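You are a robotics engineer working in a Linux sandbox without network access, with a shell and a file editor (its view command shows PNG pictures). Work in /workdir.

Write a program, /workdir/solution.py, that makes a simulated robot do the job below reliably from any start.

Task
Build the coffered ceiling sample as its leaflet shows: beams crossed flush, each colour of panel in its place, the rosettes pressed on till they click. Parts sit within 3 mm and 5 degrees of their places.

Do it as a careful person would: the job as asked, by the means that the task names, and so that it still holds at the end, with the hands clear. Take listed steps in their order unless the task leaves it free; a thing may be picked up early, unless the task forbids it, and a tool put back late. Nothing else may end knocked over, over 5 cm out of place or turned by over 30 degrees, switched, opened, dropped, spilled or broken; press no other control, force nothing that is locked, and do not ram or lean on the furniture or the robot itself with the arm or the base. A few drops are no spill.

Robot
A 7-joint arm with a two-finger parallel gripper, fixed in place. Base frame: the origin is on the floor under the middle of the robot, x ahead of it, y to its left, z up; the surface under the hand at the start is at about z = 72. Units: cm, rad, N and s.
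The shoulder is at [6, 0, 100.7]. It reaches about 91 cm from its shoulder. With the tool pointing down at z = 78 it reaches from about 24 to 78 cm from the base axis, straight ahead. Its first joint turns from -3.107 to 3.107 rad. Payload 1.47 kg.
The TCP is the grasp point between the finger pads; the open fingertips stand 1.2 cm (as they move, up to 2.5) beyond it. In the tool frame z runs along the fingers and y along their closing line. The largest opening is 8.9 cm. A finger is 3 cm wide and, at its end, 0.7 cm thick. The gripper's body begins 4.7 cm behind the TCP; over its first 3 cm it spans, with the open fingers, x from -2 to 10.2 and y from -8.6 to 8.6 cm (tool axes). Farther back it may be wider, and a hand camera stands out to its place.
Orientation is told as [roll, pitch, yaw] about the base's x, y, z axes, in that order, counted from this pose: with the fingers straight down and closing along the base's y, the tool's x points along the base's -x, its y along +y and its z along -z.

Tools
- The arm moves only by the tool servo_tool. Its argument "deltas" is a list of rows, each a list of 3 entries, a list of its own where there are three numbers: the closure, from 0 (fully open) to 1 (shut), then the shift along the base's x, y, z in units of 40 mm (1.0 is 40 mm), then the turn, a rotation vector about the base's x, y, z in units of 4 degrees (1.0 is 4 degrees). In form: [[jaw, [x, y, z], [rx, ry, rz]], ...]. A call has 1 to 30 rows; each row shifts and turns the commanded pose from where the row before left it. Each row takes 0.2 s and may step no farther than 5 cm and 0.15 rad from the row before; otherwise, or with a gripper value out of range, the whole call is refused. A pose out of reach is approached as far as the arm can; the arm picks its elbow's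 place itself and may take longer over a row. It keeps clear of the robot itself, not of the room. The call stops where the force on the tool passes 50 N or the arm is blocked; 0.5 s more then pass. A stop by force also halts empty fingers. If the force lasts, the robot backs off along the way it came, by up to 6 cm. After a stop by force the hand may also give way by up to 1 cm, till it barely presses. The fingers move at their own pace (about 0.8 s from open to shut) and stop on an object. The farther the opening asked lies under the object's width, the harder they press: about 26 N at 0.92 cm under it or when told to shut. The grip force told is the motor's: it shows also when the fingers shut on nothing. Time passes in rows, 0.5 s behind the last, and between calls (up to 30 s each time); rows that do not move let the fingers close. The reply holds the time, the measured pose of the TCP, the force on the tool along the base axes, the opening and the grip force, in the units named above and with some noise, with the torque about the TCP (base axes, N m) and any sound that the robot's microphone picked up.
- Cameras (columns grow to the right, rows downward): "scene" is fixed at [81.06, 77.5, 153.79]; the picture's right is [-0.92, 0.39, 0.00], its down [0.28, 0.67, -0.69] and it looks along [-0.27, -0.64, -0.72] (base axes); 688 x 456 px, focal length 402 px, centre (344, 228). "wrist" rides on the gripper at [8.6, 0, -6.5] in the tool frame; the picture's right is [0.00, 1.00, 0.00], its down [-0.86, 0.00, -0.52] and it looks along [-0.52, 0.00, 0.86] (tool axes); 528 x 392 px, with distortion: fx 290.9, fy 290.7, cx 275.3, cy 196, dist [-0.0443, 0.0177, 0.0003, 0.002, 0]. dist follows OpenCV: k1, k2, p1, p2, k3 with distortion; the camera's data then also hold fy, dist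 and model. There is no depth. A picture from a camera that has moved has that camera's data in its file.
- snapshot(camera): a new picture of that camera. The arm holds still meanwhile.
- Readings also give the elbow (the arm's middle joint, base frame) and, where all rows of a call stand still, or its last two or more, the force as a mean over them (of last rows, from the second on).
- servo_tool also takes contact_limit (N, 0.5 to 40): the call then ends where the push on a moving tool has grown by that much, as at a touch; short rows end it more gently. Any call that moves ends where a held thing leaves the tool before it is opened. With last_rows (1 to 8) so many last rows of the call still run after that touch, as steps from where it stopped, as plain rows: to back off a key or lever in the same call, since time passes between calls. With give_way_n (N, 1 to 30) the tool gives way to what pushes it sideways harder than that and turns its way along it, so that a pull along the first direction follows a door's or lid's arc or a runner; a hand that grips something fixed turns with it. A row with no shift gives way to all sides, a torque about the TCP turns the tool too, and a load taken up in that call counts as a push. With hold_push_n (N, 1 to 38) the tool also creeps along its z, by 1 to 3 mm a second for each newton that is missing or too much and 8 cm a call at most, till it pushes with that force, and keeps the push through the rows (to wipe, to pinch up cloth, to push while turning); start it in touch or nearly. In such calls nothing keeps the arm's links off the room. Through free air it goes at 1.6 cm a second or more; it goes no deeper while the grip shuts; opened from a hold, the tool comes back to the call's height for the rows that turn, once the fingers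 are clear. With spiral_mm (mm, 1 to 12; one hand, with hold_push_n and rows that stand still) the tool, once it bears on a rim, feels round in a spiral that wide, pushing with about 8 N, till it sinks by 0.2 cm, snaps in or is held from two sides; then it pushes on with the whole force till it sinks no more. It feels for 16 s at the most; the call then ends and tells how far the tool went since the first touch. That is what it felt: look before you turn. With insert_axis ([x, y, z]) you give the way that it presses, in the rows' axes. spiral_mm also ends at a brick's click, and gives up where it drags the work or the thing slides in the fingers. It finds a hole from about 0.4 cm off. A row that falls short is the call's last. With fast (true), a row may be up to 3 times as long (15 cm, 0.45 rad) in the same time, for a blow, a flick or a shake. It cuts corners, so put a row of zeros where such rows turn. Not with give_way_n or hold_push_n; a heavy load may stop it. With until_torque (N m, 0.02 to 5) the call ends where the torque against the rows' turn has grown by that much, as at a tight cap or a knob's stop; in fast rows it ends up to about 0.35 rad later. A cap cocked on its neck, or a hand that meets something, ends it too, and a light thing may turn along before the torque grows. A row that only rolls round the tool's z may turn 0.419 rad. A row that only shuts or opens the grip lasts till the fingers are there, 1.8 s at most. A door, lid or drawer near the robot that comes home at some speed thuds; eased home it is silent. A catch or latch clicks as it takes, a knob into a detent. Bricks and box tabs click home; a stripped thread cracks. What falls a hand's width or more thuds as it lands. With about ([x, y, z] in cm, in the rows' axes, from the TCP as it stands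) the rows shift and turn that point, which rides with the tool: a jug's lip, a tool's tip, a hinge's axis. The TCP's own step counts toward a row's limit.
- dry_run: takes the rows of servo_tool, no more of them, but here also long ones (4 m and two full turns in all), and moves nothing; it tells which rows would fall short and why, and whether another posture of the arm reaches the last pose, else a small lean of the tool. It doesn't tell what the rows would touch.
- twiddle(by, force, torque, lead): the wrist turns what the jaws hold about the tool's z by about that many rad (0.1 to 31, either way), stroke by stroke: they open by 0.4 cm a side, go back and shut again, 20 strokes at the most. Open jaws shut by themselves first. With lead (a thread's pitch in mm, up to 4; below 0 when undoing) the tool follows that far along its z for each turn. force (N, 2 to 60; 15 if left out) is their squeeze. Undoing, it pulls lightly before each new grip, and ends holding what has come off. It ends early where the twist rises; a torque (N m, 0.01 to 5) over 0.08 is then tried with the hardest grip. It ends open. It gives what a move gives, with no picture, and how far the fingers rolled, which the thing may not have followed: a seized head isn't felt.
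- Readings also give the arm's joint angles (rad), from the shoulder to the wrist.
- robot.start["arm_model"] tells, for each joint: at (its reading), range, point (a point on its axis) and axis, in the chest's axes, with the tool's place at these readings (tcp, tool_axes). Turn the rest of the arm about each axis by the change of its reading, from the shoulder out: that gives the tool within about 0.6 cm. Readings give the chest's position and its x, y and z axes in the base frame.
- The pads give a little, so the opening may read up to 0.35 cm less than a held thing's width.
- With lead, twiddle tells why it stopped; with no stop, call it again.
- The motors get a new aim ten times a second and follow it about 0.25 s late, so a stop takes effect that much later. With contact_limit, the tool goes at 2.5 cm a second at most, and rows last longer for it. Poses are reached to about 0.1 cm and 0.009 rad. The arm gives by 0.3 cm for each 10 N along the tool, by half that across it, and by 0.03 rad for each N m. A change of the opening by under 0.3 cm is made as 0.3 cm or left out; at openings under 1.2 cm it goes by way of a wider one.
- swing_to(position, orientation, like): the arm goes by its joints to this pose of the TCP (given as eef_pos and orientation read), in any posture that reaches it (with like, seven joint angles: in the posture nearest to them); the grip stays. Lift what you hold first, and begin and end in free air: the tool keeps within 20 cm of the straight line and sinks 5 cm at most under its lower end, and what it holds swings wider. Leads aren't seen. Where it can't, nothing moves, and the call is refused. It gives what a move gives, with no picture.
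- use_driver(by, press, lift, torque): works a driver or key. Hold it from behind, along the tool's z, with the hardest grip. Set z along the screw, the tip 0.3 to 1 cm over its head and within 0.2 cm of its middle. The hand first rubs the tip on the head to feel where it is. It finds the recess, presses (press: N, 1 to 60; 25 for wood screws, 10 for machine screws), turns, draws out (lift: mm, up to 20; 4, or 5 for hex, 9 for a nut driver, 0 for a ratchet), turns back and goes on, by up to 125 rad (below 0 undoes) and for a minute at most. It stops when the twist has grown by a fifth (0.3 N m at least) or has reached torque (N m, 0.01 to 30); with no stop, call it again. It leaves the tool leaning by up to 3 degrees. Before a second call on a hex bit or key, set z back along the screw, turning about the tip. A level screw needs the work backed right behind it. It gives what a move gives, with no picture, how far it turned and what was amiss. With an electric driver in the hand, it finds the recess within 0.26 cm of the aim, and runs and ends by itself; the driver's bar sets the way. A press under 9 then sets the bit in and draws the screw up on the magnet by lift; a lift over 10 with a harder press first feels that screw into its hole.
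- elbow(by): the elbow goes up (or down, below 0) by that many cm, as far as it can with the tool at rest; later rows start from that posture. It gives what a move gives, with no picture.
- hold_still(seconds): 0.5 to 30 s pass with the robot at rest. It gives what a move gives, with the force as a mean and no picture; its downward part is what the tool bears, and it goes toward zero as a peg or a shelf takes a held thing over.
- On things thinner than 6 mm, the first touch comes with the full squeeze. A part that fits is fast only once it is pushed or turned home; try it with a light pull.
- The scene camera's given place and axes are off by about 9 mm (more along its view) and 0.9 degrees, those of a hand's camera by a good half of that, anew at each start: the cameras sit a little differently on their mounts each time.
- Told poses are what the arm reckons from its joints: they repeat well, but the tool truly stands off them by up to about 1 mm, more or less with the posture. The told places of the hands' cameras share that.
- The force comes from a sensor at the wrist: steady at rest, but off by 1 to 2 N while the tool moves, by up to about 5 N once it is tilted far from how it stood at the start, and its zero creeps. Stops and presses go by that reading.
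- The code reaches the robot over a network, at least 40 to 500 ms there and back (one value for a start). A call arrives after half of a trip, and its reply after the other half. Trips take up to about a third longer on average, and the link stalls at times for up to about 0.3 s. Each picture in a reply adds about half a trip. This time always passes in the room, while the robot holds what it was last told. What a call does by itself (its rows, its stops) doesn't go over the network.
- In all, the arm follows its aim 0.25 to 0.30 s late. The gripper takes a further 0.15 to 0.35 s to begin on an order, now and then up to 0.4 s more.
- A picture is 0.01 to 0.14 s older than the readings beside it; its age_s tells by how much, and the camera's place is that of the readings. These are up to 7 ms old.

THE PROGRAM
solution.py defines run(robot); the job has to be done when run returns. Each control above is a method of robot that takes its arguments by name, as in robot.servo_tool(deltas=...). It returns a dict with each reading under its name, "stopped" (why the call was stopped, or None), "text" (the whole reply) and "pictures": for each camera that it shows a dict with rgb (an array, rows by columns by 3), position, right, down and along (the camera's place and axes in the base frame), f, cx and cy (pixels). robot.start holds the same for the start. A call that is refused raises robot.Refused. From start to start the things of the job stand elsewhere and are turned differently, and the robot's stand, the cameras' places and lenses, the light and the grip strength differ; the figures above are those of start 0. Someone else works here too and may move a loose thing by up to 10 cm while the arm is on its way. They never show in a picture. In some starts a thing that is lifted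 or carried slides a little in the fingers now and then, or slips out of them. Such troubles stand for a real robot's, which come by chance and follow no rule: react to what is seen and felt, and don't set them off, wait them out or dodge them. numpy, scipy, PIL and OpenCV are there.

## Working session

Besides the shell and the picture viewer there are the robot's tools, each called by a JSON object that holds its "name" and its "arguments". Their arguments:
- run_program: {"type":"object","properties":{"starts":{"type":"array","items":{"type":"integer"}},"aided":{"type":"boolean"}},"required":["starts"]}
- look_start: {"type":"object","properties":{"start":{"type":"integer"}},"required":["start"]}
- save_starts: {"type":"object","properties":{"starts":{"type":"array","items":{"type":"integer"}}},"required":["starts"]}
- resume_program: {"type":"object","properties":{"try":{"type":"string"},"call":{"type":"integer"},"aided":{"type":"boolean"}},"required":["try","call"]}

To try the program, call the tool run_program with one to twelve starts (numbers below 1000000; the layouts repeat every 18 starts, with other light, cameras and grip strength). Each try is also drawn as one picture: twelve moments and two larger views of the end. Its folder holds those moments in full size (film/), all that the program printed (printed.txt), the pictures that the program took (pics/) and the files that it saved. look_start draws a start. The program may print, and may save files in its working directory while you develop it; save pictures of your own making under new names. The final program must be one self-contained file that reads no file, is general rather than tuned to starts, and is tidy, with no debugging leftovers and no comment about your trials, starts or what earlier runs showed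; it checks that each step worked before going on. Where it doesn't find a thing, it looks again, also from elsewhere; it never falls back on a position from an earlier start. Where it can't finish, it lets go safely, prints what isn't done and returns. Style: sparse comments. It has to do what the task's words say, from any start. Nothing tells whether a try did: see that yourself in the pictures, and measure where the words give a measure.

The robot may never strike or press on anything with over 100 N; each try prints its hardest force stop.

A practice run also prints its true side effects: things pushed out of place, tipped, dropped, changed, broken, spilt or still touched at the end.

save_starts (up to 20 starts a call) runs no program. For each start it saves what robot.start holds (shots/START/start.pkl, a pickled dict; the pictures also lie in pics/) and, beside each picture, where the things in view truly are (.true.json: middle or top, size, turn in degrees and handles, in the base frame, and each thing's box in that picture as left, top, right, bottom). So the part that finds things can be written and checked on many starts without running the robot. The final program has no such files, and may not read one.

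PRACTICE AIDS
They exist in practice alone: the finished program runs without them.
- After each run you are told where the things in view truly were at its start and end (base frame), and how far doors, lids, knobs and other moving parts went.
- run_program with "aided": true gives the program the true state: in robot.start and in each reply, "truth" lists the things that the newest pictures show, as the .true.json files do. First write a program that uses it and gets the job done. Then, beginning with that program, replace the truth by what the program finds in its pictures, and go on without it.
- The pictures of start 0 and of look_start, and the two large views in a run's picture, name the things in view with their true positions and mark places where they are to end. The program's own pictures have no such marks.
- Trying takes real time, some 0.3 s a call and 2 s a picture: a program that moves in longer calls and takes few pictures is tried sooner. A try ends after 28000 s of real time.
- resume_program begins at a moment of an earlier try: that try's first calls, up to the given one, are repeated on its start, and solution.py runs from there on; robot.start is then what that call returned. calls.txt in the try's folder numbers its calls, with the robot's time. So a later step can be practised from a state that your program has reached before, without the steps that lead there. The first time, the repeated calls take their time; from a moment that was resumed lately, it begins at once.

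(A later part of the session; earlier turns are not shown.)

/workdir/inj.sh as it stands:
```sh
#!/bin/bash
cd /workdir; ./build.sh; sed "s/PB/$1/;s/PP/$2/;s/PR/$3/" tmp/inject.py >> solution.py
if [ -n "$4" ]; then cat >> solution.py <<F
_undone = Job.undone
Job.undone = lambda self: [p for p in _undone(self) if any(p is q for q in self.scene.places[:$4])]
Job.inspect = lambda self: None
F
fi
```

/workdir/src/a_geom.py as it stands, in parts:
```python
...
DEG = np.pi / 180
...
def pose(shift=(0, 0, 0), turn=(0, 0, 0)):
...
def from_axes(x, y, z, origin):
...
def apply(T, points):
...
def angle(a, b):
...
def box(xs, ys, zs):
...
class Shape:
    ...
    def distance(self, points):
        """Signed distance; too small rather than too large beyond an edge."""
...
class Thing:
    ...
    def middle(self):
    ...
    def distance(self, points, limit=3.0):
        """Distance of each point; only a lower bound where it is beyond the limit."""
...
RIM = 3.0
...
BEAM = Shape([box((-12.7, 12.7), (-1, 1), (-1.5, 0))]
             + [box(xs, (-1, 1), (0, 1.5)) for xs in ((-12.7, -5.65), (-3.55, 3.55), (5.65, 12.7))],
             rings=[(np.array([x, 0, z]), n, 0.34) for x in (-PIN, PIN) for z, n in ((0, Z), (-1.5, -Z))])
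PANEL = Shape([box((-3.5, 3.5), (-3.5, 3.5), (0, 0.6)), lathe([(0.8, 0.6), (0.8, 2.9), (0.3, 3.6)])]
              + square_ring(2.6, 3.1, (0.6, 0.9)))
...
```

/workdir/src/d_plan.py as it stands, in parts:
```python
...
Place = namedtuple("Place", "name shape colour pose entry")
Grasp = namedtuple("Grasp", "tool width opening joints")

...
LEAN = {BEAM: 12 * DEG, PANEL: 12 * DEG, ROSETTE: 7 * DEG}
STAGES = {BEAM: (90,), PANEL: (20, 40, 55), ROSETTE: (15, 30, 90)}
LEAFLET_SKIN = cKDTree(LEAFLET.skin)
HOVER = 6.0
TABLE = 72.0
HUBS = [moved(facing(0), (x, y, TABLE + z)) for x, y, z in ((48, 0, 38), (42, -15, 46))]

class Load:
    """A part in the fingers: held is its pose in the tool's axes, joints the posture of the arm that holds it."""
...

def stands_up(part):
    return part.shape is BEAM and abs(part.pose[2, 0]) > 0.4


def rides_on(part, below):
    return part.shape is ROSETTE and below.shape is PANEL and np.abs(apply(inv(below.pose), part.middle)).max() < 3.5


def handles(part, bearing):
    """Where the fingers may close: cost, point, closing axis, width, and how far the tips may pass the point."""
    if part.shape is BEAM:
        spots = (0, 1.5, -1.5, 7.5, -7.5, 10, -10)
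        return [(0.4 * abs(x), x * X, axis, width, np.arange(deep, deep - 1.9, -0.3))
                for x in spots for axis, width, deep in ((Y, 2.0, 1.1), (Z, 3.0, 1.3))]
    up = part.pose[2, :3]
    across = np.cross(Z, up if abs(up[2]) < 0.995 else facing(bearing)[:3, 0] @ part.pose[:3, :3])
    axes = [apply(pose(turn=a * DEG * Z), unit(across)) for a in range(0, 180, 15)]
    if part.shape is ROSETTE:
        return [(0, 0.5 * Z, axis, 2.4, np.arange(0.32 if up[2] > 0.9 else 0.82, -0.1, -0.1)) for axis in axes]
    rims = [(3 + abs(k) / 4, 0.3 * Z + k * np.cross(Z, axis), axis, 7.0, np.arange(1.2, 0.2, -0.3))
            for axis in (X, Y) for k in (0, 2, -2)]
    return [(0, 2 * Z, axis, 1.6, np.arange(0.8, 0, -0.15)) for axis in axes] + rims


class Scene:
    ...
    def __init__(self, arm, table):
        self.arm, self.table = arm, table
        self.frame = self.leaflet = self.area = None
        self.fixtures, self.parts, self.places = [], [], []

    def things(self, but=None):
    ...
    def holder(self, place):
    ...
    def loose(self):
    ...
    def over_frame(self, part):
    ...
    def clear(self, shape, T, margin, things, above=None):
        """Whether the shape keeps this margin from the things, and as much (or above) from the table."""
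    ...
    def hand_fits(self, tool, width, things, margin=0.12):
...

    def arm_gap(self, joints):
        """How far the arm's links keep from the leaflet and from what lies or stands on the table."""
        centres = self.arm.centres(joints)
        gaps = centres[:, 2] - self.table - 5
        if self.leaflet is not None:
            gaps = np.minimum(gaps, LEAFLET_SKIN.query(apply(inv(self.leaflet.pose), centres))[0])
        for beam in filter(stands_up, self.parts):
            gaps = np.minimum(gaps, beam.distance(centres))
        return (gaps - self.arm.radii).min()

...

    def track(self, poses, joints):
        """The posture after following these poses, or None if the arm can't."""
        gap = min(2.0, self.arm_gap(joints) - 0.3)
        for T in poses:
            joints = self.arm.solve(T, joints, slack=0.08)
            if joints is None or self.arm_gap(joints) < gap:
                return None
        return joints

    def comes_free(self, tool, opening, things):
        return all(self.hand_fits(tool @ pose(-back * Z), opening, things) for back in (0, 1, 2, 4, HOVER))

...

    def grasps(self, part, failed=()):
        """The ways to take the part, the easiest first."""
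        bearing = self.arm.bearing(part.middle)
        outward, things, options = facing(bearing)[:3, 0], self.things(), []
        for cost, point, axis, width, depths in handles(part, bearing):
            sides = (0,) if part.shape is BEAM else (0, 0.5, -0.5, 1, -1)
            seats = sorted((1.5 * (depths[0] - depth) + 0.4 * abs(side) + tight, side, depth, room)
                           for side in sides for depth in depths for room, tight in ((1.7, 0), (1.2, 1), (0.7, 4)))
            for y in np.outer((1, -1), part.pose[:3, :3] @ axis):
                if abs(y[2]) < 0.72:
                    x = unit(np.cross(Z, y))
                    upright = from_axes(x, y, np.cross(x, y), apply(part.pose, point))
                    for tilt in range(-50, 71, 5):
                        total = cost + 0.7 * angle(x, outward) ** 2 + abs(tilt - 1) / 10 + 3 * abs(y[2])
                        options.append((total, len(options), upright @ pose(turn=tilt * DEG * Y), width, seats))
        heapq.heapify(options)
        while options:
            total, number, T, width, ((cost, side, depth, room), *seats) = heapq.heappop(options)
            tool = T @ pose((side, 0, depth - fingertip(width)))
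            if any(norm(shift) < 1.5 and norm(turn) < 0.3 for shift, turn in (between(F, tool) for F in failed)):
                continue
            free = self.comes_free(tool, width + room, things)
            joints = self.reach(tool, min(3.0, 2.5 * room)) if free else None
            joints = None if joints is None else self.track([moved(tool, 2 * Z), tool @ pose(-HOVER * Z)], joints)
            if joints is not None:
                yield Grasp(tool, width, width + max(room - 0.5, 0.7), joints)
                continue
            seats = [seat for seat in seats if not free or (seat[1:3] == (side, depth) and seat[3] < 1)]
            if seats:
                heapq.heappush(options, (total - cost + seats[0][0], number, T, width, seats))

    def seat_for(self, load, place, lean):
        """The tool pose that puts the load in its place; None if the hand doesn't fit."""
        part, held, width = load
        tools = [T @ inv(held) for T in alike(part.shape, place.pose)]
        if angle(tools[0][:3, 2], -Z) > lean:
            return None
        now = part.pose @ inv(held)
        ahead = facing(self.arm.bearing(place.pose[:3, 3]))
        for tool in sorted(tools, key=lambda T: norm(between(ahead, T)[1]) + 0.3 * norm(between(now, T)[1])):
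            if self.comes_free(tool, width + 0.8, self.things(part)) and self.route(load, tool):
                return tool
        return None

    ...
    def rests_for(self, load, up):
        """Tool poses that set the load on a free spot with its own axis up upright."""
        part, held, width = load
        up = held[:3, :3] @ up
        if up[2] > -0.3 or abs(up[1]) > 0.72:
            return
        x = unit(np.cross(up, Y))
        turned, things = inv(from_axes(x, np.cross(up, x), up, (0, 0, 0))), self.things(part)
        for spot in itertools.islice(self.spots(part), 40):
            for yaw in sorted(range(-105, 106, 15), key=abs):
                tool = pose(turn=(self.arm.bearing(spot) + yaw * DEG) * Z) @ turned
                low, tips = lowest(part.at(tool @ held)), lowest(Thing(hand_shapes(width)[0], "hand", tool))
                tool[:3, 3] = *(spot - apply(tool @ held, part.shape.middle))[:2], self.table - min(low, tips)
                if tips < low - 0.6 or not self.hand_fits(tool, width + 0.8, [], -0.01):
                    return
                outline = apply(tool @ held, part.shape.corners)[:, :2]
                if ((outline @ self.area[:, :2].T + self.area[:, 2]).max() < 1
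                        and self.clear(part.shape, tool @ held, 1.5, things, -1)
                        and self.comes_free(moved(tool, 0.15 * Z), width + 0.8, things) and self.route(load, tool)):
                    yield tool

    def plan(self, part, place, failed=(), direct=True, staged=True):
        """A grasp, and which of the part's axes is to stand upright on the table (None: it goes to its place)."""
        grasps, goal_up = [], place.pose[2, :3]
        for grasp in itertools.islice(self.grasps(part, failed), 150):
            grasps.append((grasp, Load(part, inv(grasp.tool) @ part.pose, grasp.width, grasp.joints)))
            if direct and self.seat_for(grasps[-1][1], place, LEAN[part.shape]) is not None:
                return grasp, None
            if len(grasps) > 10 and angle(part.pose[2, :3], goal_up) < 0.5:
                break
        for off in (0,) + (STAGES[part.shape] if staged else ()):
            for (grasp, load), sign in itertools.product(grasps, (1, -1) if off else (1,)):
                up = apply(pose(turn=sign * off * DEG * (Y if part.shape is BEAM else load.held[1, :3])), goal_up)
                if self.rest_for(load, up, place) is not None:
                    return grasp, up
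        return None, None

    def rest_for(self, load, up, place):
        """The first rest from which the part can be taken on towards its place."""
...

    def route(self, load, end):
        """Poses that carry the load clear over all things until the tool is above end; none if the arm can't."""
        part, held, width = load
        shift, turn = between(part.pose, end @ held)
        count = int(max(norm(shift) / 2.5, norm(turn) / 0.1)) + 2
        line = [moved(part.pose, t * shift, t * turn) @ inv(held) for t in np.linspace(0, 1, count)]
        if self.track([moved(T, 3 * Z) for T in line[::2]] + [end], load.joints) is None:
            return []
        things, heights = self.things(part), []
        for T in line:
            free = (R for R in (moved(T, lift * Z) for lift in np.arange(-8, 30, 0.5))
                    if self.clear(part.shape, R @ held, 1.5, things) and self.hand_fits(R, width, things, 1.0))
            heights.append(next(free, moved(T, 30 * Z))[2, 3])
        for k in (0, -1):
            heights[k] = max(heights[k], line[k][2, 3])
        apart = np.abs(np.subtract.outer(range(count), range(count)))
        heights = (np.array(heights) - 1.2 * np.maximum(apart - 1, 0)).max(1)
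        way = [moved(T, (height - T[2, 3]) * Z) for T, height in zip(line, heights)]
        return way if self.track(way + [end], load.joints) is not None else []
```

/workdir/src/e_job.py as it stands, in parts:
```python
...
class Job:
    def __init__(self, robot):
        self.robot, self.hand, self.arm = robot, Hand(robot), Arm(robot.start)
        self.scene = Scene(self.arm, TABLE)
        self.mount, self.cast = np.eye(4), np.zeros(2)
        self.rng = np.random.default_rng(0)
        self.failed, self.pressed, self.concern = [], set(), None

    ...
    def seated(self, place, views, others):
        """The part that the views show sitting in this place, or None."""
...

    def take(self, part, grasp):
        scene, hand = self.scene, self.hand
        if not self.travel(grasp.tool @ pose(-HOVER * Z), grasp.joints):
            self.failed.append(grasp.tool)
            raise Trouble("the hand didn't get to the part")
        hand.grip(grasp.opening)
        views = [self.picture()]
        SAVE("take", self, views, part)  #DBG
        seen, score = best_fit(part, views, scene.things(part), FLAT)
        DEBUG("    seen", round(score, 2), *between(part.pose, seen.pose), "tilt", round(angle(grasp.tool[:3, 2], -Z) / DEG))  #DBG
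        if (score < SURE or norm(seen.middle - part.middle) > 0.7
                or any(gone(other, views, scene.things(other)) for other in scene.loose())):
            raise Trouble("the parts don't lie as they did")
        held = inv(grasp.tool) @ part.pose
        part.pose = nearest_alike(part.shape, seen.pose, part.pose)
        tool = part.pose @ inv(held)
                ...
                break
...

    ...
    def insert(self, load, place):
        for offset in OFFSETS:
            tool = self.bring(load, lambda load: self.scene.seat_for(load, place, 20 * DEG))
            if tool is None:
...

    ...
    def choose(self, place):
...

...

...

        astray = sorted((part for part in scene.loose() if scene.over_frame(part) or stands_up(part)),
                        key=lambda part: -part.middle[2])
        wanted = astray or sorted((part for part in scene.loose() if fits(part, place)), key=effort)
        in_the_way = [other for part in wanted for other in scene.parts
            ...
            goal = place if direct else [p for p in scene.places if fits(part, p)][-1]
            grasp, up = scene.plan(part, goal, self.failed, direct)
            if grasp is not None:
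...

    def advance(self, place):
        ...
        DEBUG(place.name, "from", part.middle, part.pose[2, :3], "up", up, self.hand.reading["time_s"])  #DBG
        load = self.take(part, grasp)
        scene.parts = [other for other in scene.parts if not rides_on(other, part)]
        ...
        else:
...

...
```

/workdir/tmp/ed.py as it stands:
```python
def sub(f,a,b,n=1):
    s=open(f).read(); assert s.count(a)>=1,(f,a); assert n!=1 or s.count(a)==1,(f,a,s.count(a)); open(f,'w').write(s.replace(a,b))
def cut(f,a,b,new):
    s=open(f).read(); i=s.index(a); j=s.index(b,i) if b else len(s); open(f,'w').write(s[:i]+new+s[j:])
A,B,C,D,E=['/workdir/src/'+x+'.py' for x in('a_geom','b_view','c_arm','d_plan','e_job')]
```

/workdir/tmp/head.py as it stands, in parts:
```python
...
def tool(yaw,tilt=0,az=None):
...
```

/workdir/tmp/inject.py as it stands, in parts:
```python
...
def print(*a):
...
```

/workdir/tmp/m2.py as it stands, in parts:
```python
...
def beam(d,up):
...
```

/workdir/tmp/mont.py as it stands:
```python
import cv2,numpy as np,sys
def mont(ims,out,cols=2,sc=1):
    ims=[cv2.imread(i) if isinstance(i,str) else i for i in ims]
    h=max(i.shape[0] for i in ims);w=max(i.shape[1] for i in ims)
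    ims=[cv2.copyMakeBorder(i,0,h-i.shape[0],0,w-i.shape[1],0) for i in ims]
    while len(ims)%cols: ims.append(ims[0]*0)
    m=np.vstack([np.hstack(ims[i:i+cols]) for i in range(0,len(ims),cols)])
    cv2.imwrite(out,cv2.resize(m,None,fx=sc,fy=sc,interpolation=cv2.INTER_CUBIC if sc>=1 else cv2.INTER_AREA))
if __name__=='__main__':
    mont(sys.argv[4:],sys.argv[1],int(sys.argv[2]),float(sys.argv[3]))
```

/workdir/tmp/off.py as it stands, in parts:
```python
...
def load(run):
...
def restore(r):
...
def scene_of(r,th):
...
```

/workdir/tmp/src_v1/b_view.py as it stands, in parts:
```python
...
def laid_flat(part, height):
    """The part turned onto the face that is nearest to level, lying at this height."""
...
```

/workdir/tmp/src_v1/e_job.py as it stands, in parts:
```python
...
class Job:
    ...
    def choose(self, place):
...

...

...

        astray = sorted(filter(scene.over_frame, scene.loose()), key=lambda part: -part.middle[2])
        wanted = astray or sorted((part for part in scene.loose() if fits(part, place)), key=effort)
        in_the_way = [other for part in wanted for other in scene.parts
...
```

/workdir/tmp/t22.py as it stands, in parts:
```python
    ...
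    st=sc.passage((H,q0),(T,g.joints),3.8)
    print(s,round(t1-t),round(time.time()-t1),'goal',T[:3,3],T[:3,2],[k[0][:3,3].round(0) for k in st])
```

```bash
kill -- -$(cat /tmp/bash_jobs.1000/3fa9570ee8a4/pid); cd /workdir/tmp; cat > t23.py <<'E'
from off import *
for s in(16,17,0):
    r=[r for r in load(f'023_start{s}') if r['tag']=='rest'][0]
    vs,p,o=restore(r); sc=scene_of(r,o+[p]); p.pose=laid_flat(p,sc.table).pose; pl=next(x for x in sc.places if not sc.holder(x))
    t=time.time(); G=list(itertools.islice(sc.grasps(p),400)); print(s,len(G),time.time()-t,flush=True); out=[]
    for k,g in enumerate(G):
        L=Load(p,inv(g.tool)@p.pose,g.width,g.joints); up=L.held[:3,:3]@Z
        if up[2]<-.3:
            t=time.time(); ok=sc.rest_for(L,Z,pl) is not None; out.append('%d:z%.0f t%.0f %s %.0fs'%(k,g.tool[2,3],angle(g.tool[:3,2],-Z)/DEG,ok,time.time()-t))
            if len(out)>9: break
    print(*out,sep=' | ',flush=True)
E
timeout 500 python3 t23.py
```

```text
16 168 9.941766738891602
27:z96 t20 False 0s | 31:z94 t25 False 0s | 35:z96 t25 False 0s | 40:z94 t30 False 0s | 45:z96 t30 False 0s | 46:z85 t70 False 0s | 47:z93 t40 False 0s | 48:z86 t45 False 0s | 52:z95 t20 False 0s | 57:z96 t35 False 0s
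17 193 10.528647899627686
21:z86 t40 True 0s | 33:z85 t40 False 0s | 34:z88 t40 True 0s | 36:z96 t20 False 0s | 45:z96 t25 False 0s | 56:z89 t35 False 0s | 60:z96 t30 False 0s | 66:z95 t20 False 0s | 70:z95 t25 False 0s | 73:z96 t35 False 0s
0 184 10.021509647369385
29:z96 t20 False 0s | 36:z94 t25 False 0s | 40:z96 t25 False 0s | 46:z94 t30 False 0s | 51:z93 t40 False 0s | 53:z96 t30 False 0s | 54:z86 t45 False 0s | 59:z95 t20 False 0s | 66:z93 t45 False 0s | 67:z96 t35 False 0s
```

```bash
cd /workdir/tmp && python3 - <<'E_'
from ed import *
sub(D,"    def arm_gap(self, joints):","    def arm_gap(self, joints, but=None):")
sub(D,"        for beam in filter(stands_up, self.parts):","        for beam in filter(stands_up, self.things(but)):")
sub(D,"    def track(self, poses, joints):","    def track(self, poses, joints, carried=None):")
sub(D,"gap = min(2.0, self.arm_gap(joints) - 0.3)\n","gap = min(2.0, self.arm_gap(joints, carried) - 0.3)\n")
sub(D,"self.arm_gap(joints) < gap:","self.arm_gap(joints, carried) < gap:")
sub(D,"+ [end], load.joints)","+ [end], load.joints, part)",2)
sub(D,'''    def grasps(self, part, failed=()):
        """The ways to take the part, the easiest first."""''','''    def grasps(self, part, useful):
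        """The ways to take the part with a useful attitude of the tool, the easiest first."""''')
sub(D,'''                        options.append((total, len(options), upright @ pose(turn=tilt * DEG * Y), width, seats))
''','''                        T = upright @ pose(turn=tilt * DEG * Y)
                        if useful(inv(T) @ part.pose):
                            options.append((total, len(options), T, width, seats))
''')
sub(D,"for F in failed)","for F in self.failed)")
sub(D,"        self.fixtures, self.parts, self.places = [], [], []","        self.fixtures, self.parts, self.places, self.failed = [], [], [], []")
sub(D,'''                yield Grasp(tool, width, width + max(room - 0.5, 0.7), joints)
''','''                yield Grasp(tool, width + max(room - 0.5, 0.7), Load(part, inv(tool) @ part.pose, width, joints))
''')
sub(D,'"tool width opening joints"','"tool opening load"')
sub(D,'''        if up[2] > -0.3 or abs(up[1]) > 0.72:
            return
''','''        if not can_set(up):
            return
''')
sub(D,'''def handles(part''','''def can_set(up):
    """Whether the hand stays above the table while this direction, in the tool's axes, is upright."""
    return up[2] < -0.3 and abs(up[1]) < 0.72


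def handles(part''')
cut(D,"    def plan(self","    def route(self",'''    def plan(self, part, place, direct=True, staged=True):
        """A grasp, and which of the part's axes is to stand upright on the table (None: it goes to its place)."""
        goal_up = place.pose[2, :3]
        upright = self.grasps(part, lambda held: angle(held[:3, :3] @ goal_up, -Z) < LEAN[part.shape])
        for grasp in itertools.islice(upright, 20 if direct else 0):
            if self.seat_for(grasp.load, place) is not None:
                return grasp, None
        for off in [0] + [sign * off for off in STAGES[part.shape] for sign in (1, -1) if staged]:
            def up(held):
                return apply(pose(turn=off * DEG * (Y if part.shape is BEAM else held[1, :3])), goal_up)

            grasps = self.grasps(part, lambda held: can_set(held[:3, :3] @ up(held)))
            rests = ((grasp, tool) for grasp in itertools.islice(grasps, 60)
                     for tool in itertools.islice(self.rests_for(grasp.load, up(grasp.load.held)), 0, 20, 4))
            for grasp, tool in itertools.islice(rests, 15):
                if self.leads_on(grasp.load, tool, place):
                    return grasp, up(grasp.load.held)
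        return None, None

    def leads_on(self, load, tool, place):
        """Whether the part, let go at this tool pose, tips the right way up or can be taken anew to that end."""
        part, start = load.part, load.part.pose
        part.pose = tool @ load.held
        leads = part.pose[2, :3] @ place.pose[2, :3] > 0.3 or self.plan(part, place, staged=False)[0] is not None
        part.pose = start
        return leads

    def rest_for(self, load, up, place):
        rests = itertools.islice(self.rests_for(load, up), 0, 60, 4)
        return next((tool for tool in rests if self.leads_on(load, tool, place)), None)

''')
sub(D,"def seat_for(self, load, place, lean):","def seat_for(self, load, place):")
sub(D,"-Z) > lean:","-Z) > 20 * DEG:")
sub(E,"seat_for(load, place, 20 * DEG)","seat_for(load, place)")
sub(E,"self.failed, self.pressed, self.concern = [], set(), None","self.pressed, self.concern = set(), None")
sub(E,"scene.plan(part, goal, self.failed, direct)","scene.plan(part, goal, direct)")
sub(E,"self.failed.","scene.failed.",2)
sub(E,'''    def take(self, part, grasp):
        scene, hand = self.scene, self.hand
''','''    def take(self, grasp):
        scene, hand = self.scene, self.hand
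        part, held, width = grasp.load
''')
sub(E,"grasp.joints","grasp.load.joints")
sub(E,"        held = inv(grasp.tool) @ part.pose\n","")
sub(E,"grasp.width","width",2)
sub(E,"self.take(part, grasp)","self.take(grasp)")
E_
sed -i 's/g.joints/g.load.joints/; s/for k in st\])/for k in st],flush=True)/' t22.py; cat >> t22.py <<'E'
    r=[r for r in load(f'023_start{s}') if r['tag']=='take' and abs(r['things'][r['part']][2][2,1])>.8][0]
    vs,p,o=restore(r); sc=scene_of(r,o+[p]); t=time.time(); g,up=sc.plan(p,pl); print('   side',round(time.time()-t),g.tool[:3,3],g.tool[:3,2],up,flush=True)
E
timeout 500 python3 t22.py; cd ..; ./inj.sh 0.8 0 0 4
```

```text
16 1 1 goal [56.39  28.12  87.305] [ 0.755 -0.559 -0.342] [array([ 58.,  18., 107.]), array([ 50.,  33., 100.])]
   side 18 [58.38  10.215 77.78 ] [ 0.247  0.522 -0.816] [ 1.  0. -0.]
17 0 1 goal [60.493 23.194 91.041] [-0.542  0.345 -0.766] [array([52., 20., 87.]), array([ 42., -15., 118.]), array([60., 23., 91.])]
   side 9 [56.89   7.257 77.661] [ 0.022  0.5   -0.866] [ 1.  0. -0.]
0 1 1 goal [52.307 28.039 89.466] [ 0.741 -0.521 -0.423] [array([ 54.,  18., 105.]), array([ 52.,  28., 107.])]
   side 1 [58.976  8.313 77.841] [-0.067 -0.162 -0.985] [ 1. -0. -0.]
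1521 solution.py
```

{"name": "run_program", "arguments": {"starts": [16,17,0,1,4,7], "aided": true}}

```text
start 16: the program ran to its end; ended at 341 s after 171 calls; force stops 0; side effects: none; picture: runs/024_start16/film.png
truly, at the start (base frame, cm): 
truly, at the end (base frame, cm): 
The ceiling sample is built.

start 17: the program crashed; ended at 309 s after 171 calls; force stops 0; side effects: none; picture: runs/024_start17/film.png
truly, at the start (base frame, cm): 
truly, at the end (base frame, cm): ceiling beam middle [53.4, 5.0, 75.5], turned -90.0 degrees; ceiling beam middle [57.9, 0.4, 75.5], turned 179.0 degrees; ceiling beam middle [56.1, 28.0, 73.5], turned 179.0 degrees; coffer panel middle [70.1, -17.1, 73.8], turned 76.0 degrees; coffer panel middle [80.7, -23.8, 73.8], turned 103.0 degrees; coffer panel middle [76.3, -36.5, 73.8], turned 60.0 degrees; coffer panel middle [57.2, -17.0, 73.8], turned 84.0 degrees; coffer panel middle [57.0, -26.8, 73.8], turned 100.0 degrees; coffer panel middle [64.3, -40.9, 73.8], turned 64.0 degrees; coffer panel middle [47.2, -28.0, 73.8], turned 87.0 degrees; coffer panel middle [51.2, -39.4, 73.8], turned 93.0 degrees; rosette middle [74.7, 45.4, 72.8], turned 100.0 degrees; rosette middle [62.4, 49.3, 72.8], turned 64.0 degrees; rosette middle [57.3, 47.8, 72.8], turned 64.0 degrees; rosette middle [48.2, 50.7, 72.8], turned 71.0 degrees; sample board middle [58.0, 5.0, 74.9], turned 90.0 degrees
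Traceback (most recent call last):
  File "solution.py", line 1495, in run
    job.build()
    ~~~~~~~~~^^
  File "solution.py", line 1481, in build
    self.recover()
    ~~~~~~~~~~~~^^
  File "solution.py", line 1459, in recover
    self.take_stock(views)
    ~~~~~~~~~~~~~~~^^^^^^^
  File "solution.py", line 1191, in take_stock
    scene.parts = [part for part in scene.parts if not gone(part, views, scene.things(part))]
                                                       ~~~~^^^^^^^^^^^^^^^^^^^^^^^^^^^^^^^^^
  File "solution.py", line 411, in gone
    seen, right = np.transpose([colour_share(thing, view, others) for view in views])
    ^^^^^^^^^^^
ValueError: not enough values to unpack (expected 2, got 0)

start 0: the program ran to its end; ended at 676 s after 369 calls; force stops 0; side effects: none; picture: runs/024_start0/film.png
truly, at the start (base frame, cm): 
truly, at the end (base frame, cm): 
Giving up, as the lower beam (-5, +0) keeps failing. Not done:

start 1: the program crashed; ended at 544 s after 254 calls; force stops 0; side effects: none; picture: runs/024_start1/film.png
truly, at the start (base frame, cm): 
truly, at the end (base frame, cm): 
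Traceback (most recent call last):
  File "solution.py", line 1495, in run
    job.build()
    ~~~~~~~~~^^
  File "solution.py", line 1481, in build
    self.recover()
    ~~~~~~~~~~~~^^
  File "solution.py", line 1459, in recover
    self.take_stock(views)
    ~~~~~~~~~~~~~~~^^^^^^^
  File "solution.py", line 1191, in take_stock
    scene.parts = [part for part in scene.parts if not gone(part, views, scene.things(part))]
                                                       ~~~~^^^^^^^^^^^^^^^^^^^^^^^^^^^^^^^^^
  File "solution.py", line 411, in gone
    seen, right = np.transpose([colour_share(thing, view, others) for view in views])
    ^^^^^^^^^^^
ValueError: not enough values to unpack (expected 2, got 0)

start 4: the program ran to its end; ended at 235 s after 142 calls; force stops 0; side effects: none; picture: runs/024_start4/film.png
truly, at the start (base frame, cm): 
truly, at the end (base frame, cm): ceiling beam middle [62.6, 5.0, 75.5], turned -90.0 degrees; ceiling beam middle [53.4, 5.0, 75.5], turned -90.0 degrees; ceiling beam middle [58.0, 0.4, 75.5], turned 180.0 degrees; ceiling beam middle [58.0, 9.7, 75.5], turned 180.0 degrees; coffer panel middle [74.4, -17.4, 73.8], turned 85.0 degrees; coffer panel middle [67.2, -26.9, 73.8], turned 81.0 degrees; coffer panel middle [76.5, -38.6, 73.8], turned 72.0 degrees; coffer panel middle [61.6, -16.7, 73.8], turned 100.0 degrees; coffer panel middle [56.7, -27.2, 73.8], turned 92.0 degrees; coffer panel middle [57.0, -38.6, 73.8], turned 87.0 degrees; coffer panel middle [45.5, -17.2, 73.8], turned 104.0 degrees; coffer panel middle [44.7, -27.7, 73.8], turned 92.0 degrees; coffer panel middle [43.5, -38.3, 73.8], turned 86.0 degrees; rosette middle [66.9, 48.6, 72.8], turned 69.0 degrees; rosette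 middle [49.0, 37.8, 72.8], turned 81.0 degrees; rosette middle [58.9, 49.5, 72.8], turned 122.0 degrees
The ceiling sample is built.

start 7: the program ran to its end; ended at 765 s after 352 calls; force stops 0; side effects: none; picture: runs/024_start7/film.png
truly, at the start (base frame, cm): 
truly, at the end (base frame, cm): ceiling beam middle [62.6, 5.0, 75.5], turned -90.0 degrees; ceiling beam middle [53.4, 5.0, 75.5], turned -90.0 degrees; ceiling beam middle [58.9, 22.0, 73.5], turned 176.0 degrees; ceiling beam middle [52.5, -18.2, 84.7], turned 75.0 degrees; coffer panel middle [68.0, -15.8, 73.8], turned 86.0 degrees; coffer panel middle [79.1, -16.4, 73.8], turned 95.0 degrees; coffer panel middle [69.5, -38.6, 73.8], turned 122.0 degrees; coffer panel middle [58.9, -15.3, 73.8], turned 88.0 degrees; coffer panel middle [68.2, -25.3, 73.8], turned 80.0 degrees; coffer panel middle [57.8, -37.5, 73.8], turned 104.0 degrees; coffer panel middle [44.2, -15.5, 73.8], turned 81.0 degrees; coffer panel middle [39.4, -26.9, 73.8], turned 108.0 degrees; coffer panel middle [40.3, -39.1, 73.8], turned 114.0 degrees; rosette middle [56.8, 54.3, 72.8], turned 106.0 degrees; rosette middle [61.9, 55.1, 72.8], turned 117.0 degrees; rosette middle [51.9, 40.2, 72.8], turned 85.0 degrees
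Giving up, as the upper beam (+0, -5) keeps failing. Not done:
```

```bash
cd /workdir; cat > tmp/lg.sh <<'E'
#!/bin/bash
/workdir/tmp/log.sh $1 | grep -v 'down 0\|seated.* 0.0 \|leaflet\| t=\|down felt' | sed -E 's/([0-9]\.[0-9])[0-9]+/\1/g; s/^ *//; s/^(lower|upper|gold|blue|white) ?(beam|panel) \([^)]*\)//; s/^rosette \([^)]*\)//' | cut -c1-120 | awk '!s[$0]++ || /INJECT/' | head -${2:-20}
E
chmod +x tmp/lg.sh; for s in 17 0 1 7; do tmp/lg.sh 024_start$s 22; done
```

```text
== 024_start17
! INJECT beam 7 16 [63.7 12.4 82.8]
: the part slipped out of the fingers
seed brown [59.2 11.1 75.4] 7978 0.0 0.8 [64.2 13.9 77.4] [-0.1 -0.1 0.9]
 from [64.2 13.9 77.4] [-0.1 -0.1 0.9] up None 95.3
! 221.7 [57.5, 29.7, 78.8] 0.0 ['stopped in row 5: the held thing left the tool']
! INJECT beam 10 13 [58.1 9.7 82.3]
seed brown [51.4 28.3 78.6] 8835 0.5 0.9 [57.3 32.5 73.0] [-0.0 1. -0.0]
 from [57.3 32.5 73.0] [-0.0 1. -0.0] up [-1. -0. 0.] 239.6
! 305.9 [59.6, 27.8, 76.9] 2.7 ['out of reach, approached as far as the arm can: row 1 (row 1: the arm is stretched; sho
: the hand didn't get to the part
! 308.6 [59.6, 27.8, 77.2] 2.7 ['out of reach, approached as far as the arm can: row 1 (row 1: the arm is stretched; sho
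== 024_start0
! INJECT beam 12 16 [62.0 6.1 83.2]
: the part slipped out of the fingers
seed brown [61.6 16.4 80.5] 10342 0.0 0.8 [58.7 9.0 76.7] [ 0.1 -0.9 0.0]
 from [58.7 9.0 76.7] [ 0.1 -0.9 0.0] up [ 1. -0. -0.] 106.8
held [0.6 0.7] [-0.3 -0.0 0.2] [ 0.0 0.0 -0.0] SLID
held [0.6 0.8 ] [ 0.0 -0.0 0.1] [-0.0 -0.0 -0. ] SLID
! INJECT beam 1 13 [ 49.6 -16.2 81.8 ]
seed brown [ 47.2 -29.5 72.8] 8624 0.4 0.8 [ 45.3 -23.8 72.9] [0.0 1. 0.0]
 from [ 45.3 -23.8 72.9] [0.0 1. 0.0] up [ 1. -0. -0.] 273.3
: the parts don't lie as they did
seed brown [ 47.3 -22.0 79.8] 4182 0.0 0.8 [ 48.0 -21.9 84.6] [ 1. 0.0 -0. ]
 from [ 48.0 -21.9 84.6] [ 1. 0.0 -0. ] up [ 0. -0. 1.] 344.0
seed brown [ 48.8 -20.6 74.9] 4287 0.0 0.8 [ 48.0 -21.9 84.6] [-1. -0.0 0.0]
 from [ 48.0 -21.9 84.6] [-1. -0.0 0.0] up [ 0. -0. 1.] 379.1
seed brown [ 47.9 -21.7 78.5] 4228 0.0 0.8 [ 48.0 -21.9 84.6 ] [-1. -0.0 0.0]
 from [ 48.0 -21.9 84.6 ] [-1. -0.0 0.0] up [ 0. -0. 1.] 414.4
seed brown [ 46.8 -21.6 74.8] 4251 0.0 0.8 [ 48.0 -21.9 84.6 ] [-1. -0.0 0. ]
 from [ 48.0 -21.9 84.6 ] [-1. -0.0 0. ] up [ 0. -0. 1.] 450.5
seed brown [ 47.5 -21.9 79.3] 4206 0.0 0.8 [ 48.0 -21.9 84.6] [1. 0.0 0.0]
 from [ 48.0 -21.9 84.6] [1. 0.0 0.0] up [ 0. -0. 1.] 486.6
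seed brown [ 46.9 -22.1 79.0] 4177 0.0 0.8 [ 48.0 -21.9 84.6] [1. 0.0 0. ]
== 024_start1
! INJECT beam 11 17 [61.6 8.2 83.9]
: the part slipped out of the fingers
seed brown [57.4 3.9 77.0] 9005 0.0 0.8 [61.0 10.1 77.3 ] [0.1 0.0 0.9]
 from [61.0 10.1 77.3 ] [0.1 0.0 0.9] up None 106.1
! 212.8 [61.1, 17.2, 81.7] 0.0 ['stopped in row 9: the held thing left the tool']
seed brown [64.8 21.8 75.4] 7815 0.9 0.9 [62.1 21.6 73.5] [ 0.0 0.0 -1. ]
 from [59.2 42.4 73.4] [-0. -0. -1.] up None 228.9
! 250.1 [58.8, 29.8, 79.6] 0.0 ['stopped in row 6: the held thing left the tool']
seed brown [49.0 34.5 74.9] 6997 0.4 0.8 [58.8 35.2 72.9] [-0.0 1. -0.0]
 from [58.8 35.2 72.9] [-0.0 1. -0.0] up [ 1. 0. -0.] 267.1
seen 0.0 [ 0.0 -0.0 0.0] [ 0. 0. -0.0] tilt 60
: the parts don't lie as they did
seed brown [57.8 48.3 74.6] 10949 0.4 0.0 [55.9 54.4 65.4] [ 0.7 -0.3 0.5]
seed brown [58.5 42.1 77.7] 4886 0.3 0.0 [56.6 50.9 69.5] [-0.5 -0.0 -0.8]
seed brown [57.5 39.0 76.9] 4735 0.4 0.5 [58.5 51.0 73.6] [ 0.0 -0.8 0.4]
 from [58.5 51.0 73.6] [ 0.0 -0.8 0.4] up [-1. 0. 0.] 359.9
seen 0.6 [-0.1 -1.0 0.0] [-0. 0. -0.0] tilt 33
seed brown [58.2 49.6 80.8] 16846 0.4 0.0 [58.1 49.5 68.0] [-0.9 -0.0 0.0]
 from [57.8 50.1 73.4] [-0. -0. -1.] up None 390.9
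seen 0.4 [0.0 0.1 0.0] [-0. 0. 0.0] tilt 0
: the fingers didn't get hold of the part
== 024_start7
! INJECT beam 14 16 [62.6 4.9 82.3 ]
: the hand was stopped on its way
seated lower beam (+5, +0) 0.3 [-0.7 -0.0 0.0] [-0.0 -0.0 0.0]
seed brown [60.9 2.6 75.8] 11049 0.0 0.8 [62.6 6.1 79.2] [ 0.0 -0.0 1. ]
 from [62.6 6.1 79.2] [ 0.0 -0.0 1. ] up None 106.1
held [0.3 0.8] [ 0.0 -0.0 2.1] [ 0.0 -0.0 -0. ] SLID
! 205.4 [58.5, 15.1, 81.9] 0.0 ['stopped in row 9: the held thing left the tool']
: the part slipped out of the fingers
seed brown [58.2 21.6 75.1] 7175 0.7 0.7 [58.9 22.1 73.4] [-0.0 0.0 -1. ]
 from [59.8 41.5 73.5] [-0. 0. -1.] up None 220.4
! INJECT beam 1 17 [59.5 31.6 78.1]
seed brown [65.0 32.2 74.2] 7558 0.4 0.8 [59.2 33.3 72.9] [ 0.0 -1. -0.0]
 from [59.2 33.3 72.9] [ 0.0 -1. -0.0] up [-1. -0. 0.] 259.0
seen 0.0 [ 0.0 0.0 -0.0] [ 0. -0. 0.0] tilt 60
: the parts don't lie as they did
seed brown [53.3 38.2 72.3] 13007 0.4 0.7 [47.9 46.2 72.9] [ 0.0 -1. 0.0]
 from [47.9 46.2 72.9] [ 0.0 -1. 0.0] up [-1. -0. 0.] 325.4
! INJECT beam 1 31 [50.0 35.2 87.7]
seed brown [55.8 49.7 73.7] 10913 0.4 0.6 [63.4 52.8 73.6] [-0.0 -0.8 -0.5 ]
seed gold [56.6 54.6 73.0] 424 0.7 0.0 [56.7 54.5 71.9] [ 0.9 -0.3 -0.2]
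seed gold [61.4 56.0 72.7 ] 160 0.8 0.8 [61.9 55.1 72.6] [-0.0 0.0 0.9]
```

```bash
cd /workdir/tmp && python3 - <<'E_'
from ed import *
sub(D,"    def arm_gap(self, joints, but=None):","    def arm_gap(self, joints):")
sub(D,"lies or stands on","lies on")
sub(D,'''        for beam in filter(stands_up, self.things(but)):
            gaps = np.minimum(gaps, beam.distance(centres))
''','')
cut(D,"def stands_up","def rides_on","")
sub(D,"joints, carried=None)","joints)")
sub(D,"(joints, carried)","(joints)",2)
sub(D,"load.joints, part)","load.joints)",2)
sub(E,'''        astray = sorted((part for part in scene.loose() if scene.over_frame(part) or stands_up(part)),
                        key=lambda part: -part.middle[2])
''','''        astray = sorted(filter(scene.over_frame, scene.loose()), key=lambda part: -part.middle[2])
''')
sub(D,'''    def comes_free(self, tool, opening, things):
        return all(self.hand_fits(tool @ pose(-back * Z), opening, things) for back in (0, 1, 2, 4, HOVER))''',
'''    def comes_free(self, tool, opening, things, margin=0.12):
        return all(self.hand_fits(tool @ pose(-back * Z), opening, things, margin) for back in (0, 1, 2, 4, HOVER))''')
sub(D,"STAGES = {BEAM: (90,), PANEL","STAGES = {BEAM: (1,), PANEL")
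sub(D,'''        part, held, width = load
        up = held[:3, :3] @ up
        if not can_set(up):
            return
''','''        part, held, width = load
        if rolls(part, held, up):
            yield from self.ledges_for(load, up.round())
        up = held[:3, :3] @ up
        if not can_set(up):
            return
''')
sub(D,'''def handles(part''','''def rolls(part, held, up):
    return part.shape is BEAM and abs(held[1, :3] @ up) > 0.9


def handles(part''')
sub(D,"    def plan(self",'''    def ledges_for(self, load, up):
        """Tool poses that lay a beam across the frame, rolled so far that it tips on until its axis up is upright."""
        part, held, width = load
        things = self.things(part)
        bearers = [self.frame] + [other for other in self.parts if other.shape is BEAM and other not in self.loose()]
        flat = inv(from_axes(X, np.cross(up, X), up, -width / 2 * up))
        ahead, half = np.sign((flat @ inv(held))[1, 2]), apply(flat, BEAM.corners)[:, 1].max()
        feet = np.array([box(end * np.r_[2:3.1:0.5, 6.5:12:0.5], (side,), (-0.3,))
                         for end in (1, -1) for side in (half, -half)])
        for x, y, yaw in np.random.default_rng(0).uniform(-1, 1, (2500, 3)) * (11, 11, np.pi):
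            base = self.frame.pose @ pose((x, y, RIM), yaw * Z)
            borne = np.min([bearer.distance(apply(base, feet)) for bearer in bearers], axis=0) < -0.2
            if borne.any(1).all() and self.clear(BEAM, base @ flat, 1.0, [t for t in things if t not in bearers]):
                tool = base @ pose(ahead * half * Y, -ahead * 24 * DEG * X) @ pose(-ahead * half * Y) @ flat @ inv(held)
                if self.comes_free(tool, width + ROLLING_ROOM, things, 0.3) and self.route(load, tool):
                    yield tool

    def plan(self''')
sub(D,"HOVER = 6.0\n","HOVER = 6.0\nROLLING_ROOM = 1.9\n")
cut(D,"            def up(held):","            rests = ((grasp",'''            def up(held):
                return off * held[1, :3] if off and part.shape is BEAM else apply(pose(turn=off * DEG * held[1, :3]), goal_up)

            def useful(held):
                gains = not off or up(held) @ goal_up > part.pose[2, :3] @ goal_up + 0.1
                return gains and (can_set(held[:3, :3] @ up(held)) or rolls(part, held, up(held)))

            grasps = self.grasps(part, useful)
''')
sub(D,"        part.pose = tool @ load.held\n        leads","        part.pose = tool @ load.held\n        leads")
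sub(D,'''        leads = part.pose[2, :3] @ place.pose[2, :3] > 0.3 or self.plan(part, place, staged=False)[0] is not None
''','''        leads = (part.shape is BEAM or part.pose[2, :3] @ place.pose[2, :3] > 0.3
                 or self.plan(part, place, staged=False)[0] is not None)
''')
sub(D,"up(grasp.load.held)), 0, 20, 4))","up(grasp.load.held)), 0, 17, 4))")
E_
cat > t24.py <<'E'
from off import *
for run in sorted(glob.glob('../runs/02[34]_*')):
    R=[r for r in load(os.path.basename(run)) if r['tag']=='take' and abs(r['things'][r['part']][2][2,1])>.8]
    for r in R[:2]:
        th=[Thing(globals()[k],c,T) for k,c,T in r['things']]; p=th[r['part']]; sc=scene_of(r,th); pl=next(x for x in sc.places if not sc.holder(x))
        t=time.time(); g,up=sc.plan(p,pl); t1=time.time()
        if g is None: print(run[-8:],pl.name,'NONE',round(t1-t),flush=True); continue
        T=sc.rest_for(g.load,up,pl); q=sc.track(sc.route(g.load,T)+[T],g.load.joints)
        print(run[-8:],pl.name,round(t1-t),g.load.held[:3,3].round(1),T[:3,3].round(0),T[:3,2].round(1),q.round(1),round(sc.arm_gap(q)),flush=True)
E
timeout 550 python3 t24.py
```

```text
3_start0 lower beam (+5, +0) 9 [-7.4  0.   2.1] [ 52. -13.  79.] [ 0.8  0.5 -0.4] [-0.5  0.4 -0.1  2.4  1.7  1.1 -1.1] 8
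_start16 lower beam (+5, +0) 4 [-0.  0.  3.] [66.  8. 80.] [ 0.7  0.5 -0.4] [-0.2  0.6  0.2  2.1  2.2  0.7 -1.2] 8
_start17 lower beam (-5, +0) 22 [-1.5  0.   2.7] [57. -3. 80.] [-0.1 -0.9 -0.4] [ 0.7  0.9 -0.4  1.7 -0.7  1.3  0.8] 8
_start17 lower beam (-5, +0) 0 [-0.   0.   1.8] [56. -4. 79.] [-0.1 -0.9 -0.4] [ 1.   1.  -0.8  1.8 -0.4  1.1  0.7] 8
4_start0 lower beam (+5, +0) 11 [-7.5  0.   1.8] [ 52. -13.  79.] [ 0.8  0.4 -0.4] [-0.5  0.4 -0.2  2.4  1.9  1.1 -1.2] 8
4_start0 lower beam (-5, +0) 0 [-0.   0.   1.8] [56. 13. 79.] [-0.2  0.9 -0.4] [-0.3  0.8  0.2  1.8  1.   1.3  2.2] 8
4_start1 upper beam (+0, -5) 32 [-10.    0.    1.5] [ 45. -13.  79.] [-0.7  0.6 -0.4] [-0.6  1.   0.2  1.3  0.2  2.   1.9] 8
4_start1 upper beam (+0, -5) 2 [ 9.4 -0.   6.3] [53. 22. 80.] [-0.1 -0.9 -0.4] [ 1.1  1.3 -0.6  1.  -0.2  1.8  0.9] 2
_start17 upper beam (+0, +5) 51 [10.   0.   1.4] [38. -3. 79.] [-0.1 -0.9 -0.4] [ 0.8  0.4 -0.3  2.4 -0.8  1.3  1.2] 4
4_start7 upper beam (+0, -5) 22 [-7.5  0.   1.8] [40. -2. 79.] [ 0.1  0.9 -0.4] [-0.2  0.5 -0.4  2.4  1.   1.5  1.8] 8
4_start7 upper beam (+0, -5) 31 [10.  -0.   1.8] [40. -8. 79.] [ 0.7 -0.6 -0.4] [ 0.9  0.1 -0.7  2.9 -2.2  1.   1.5] 7
```

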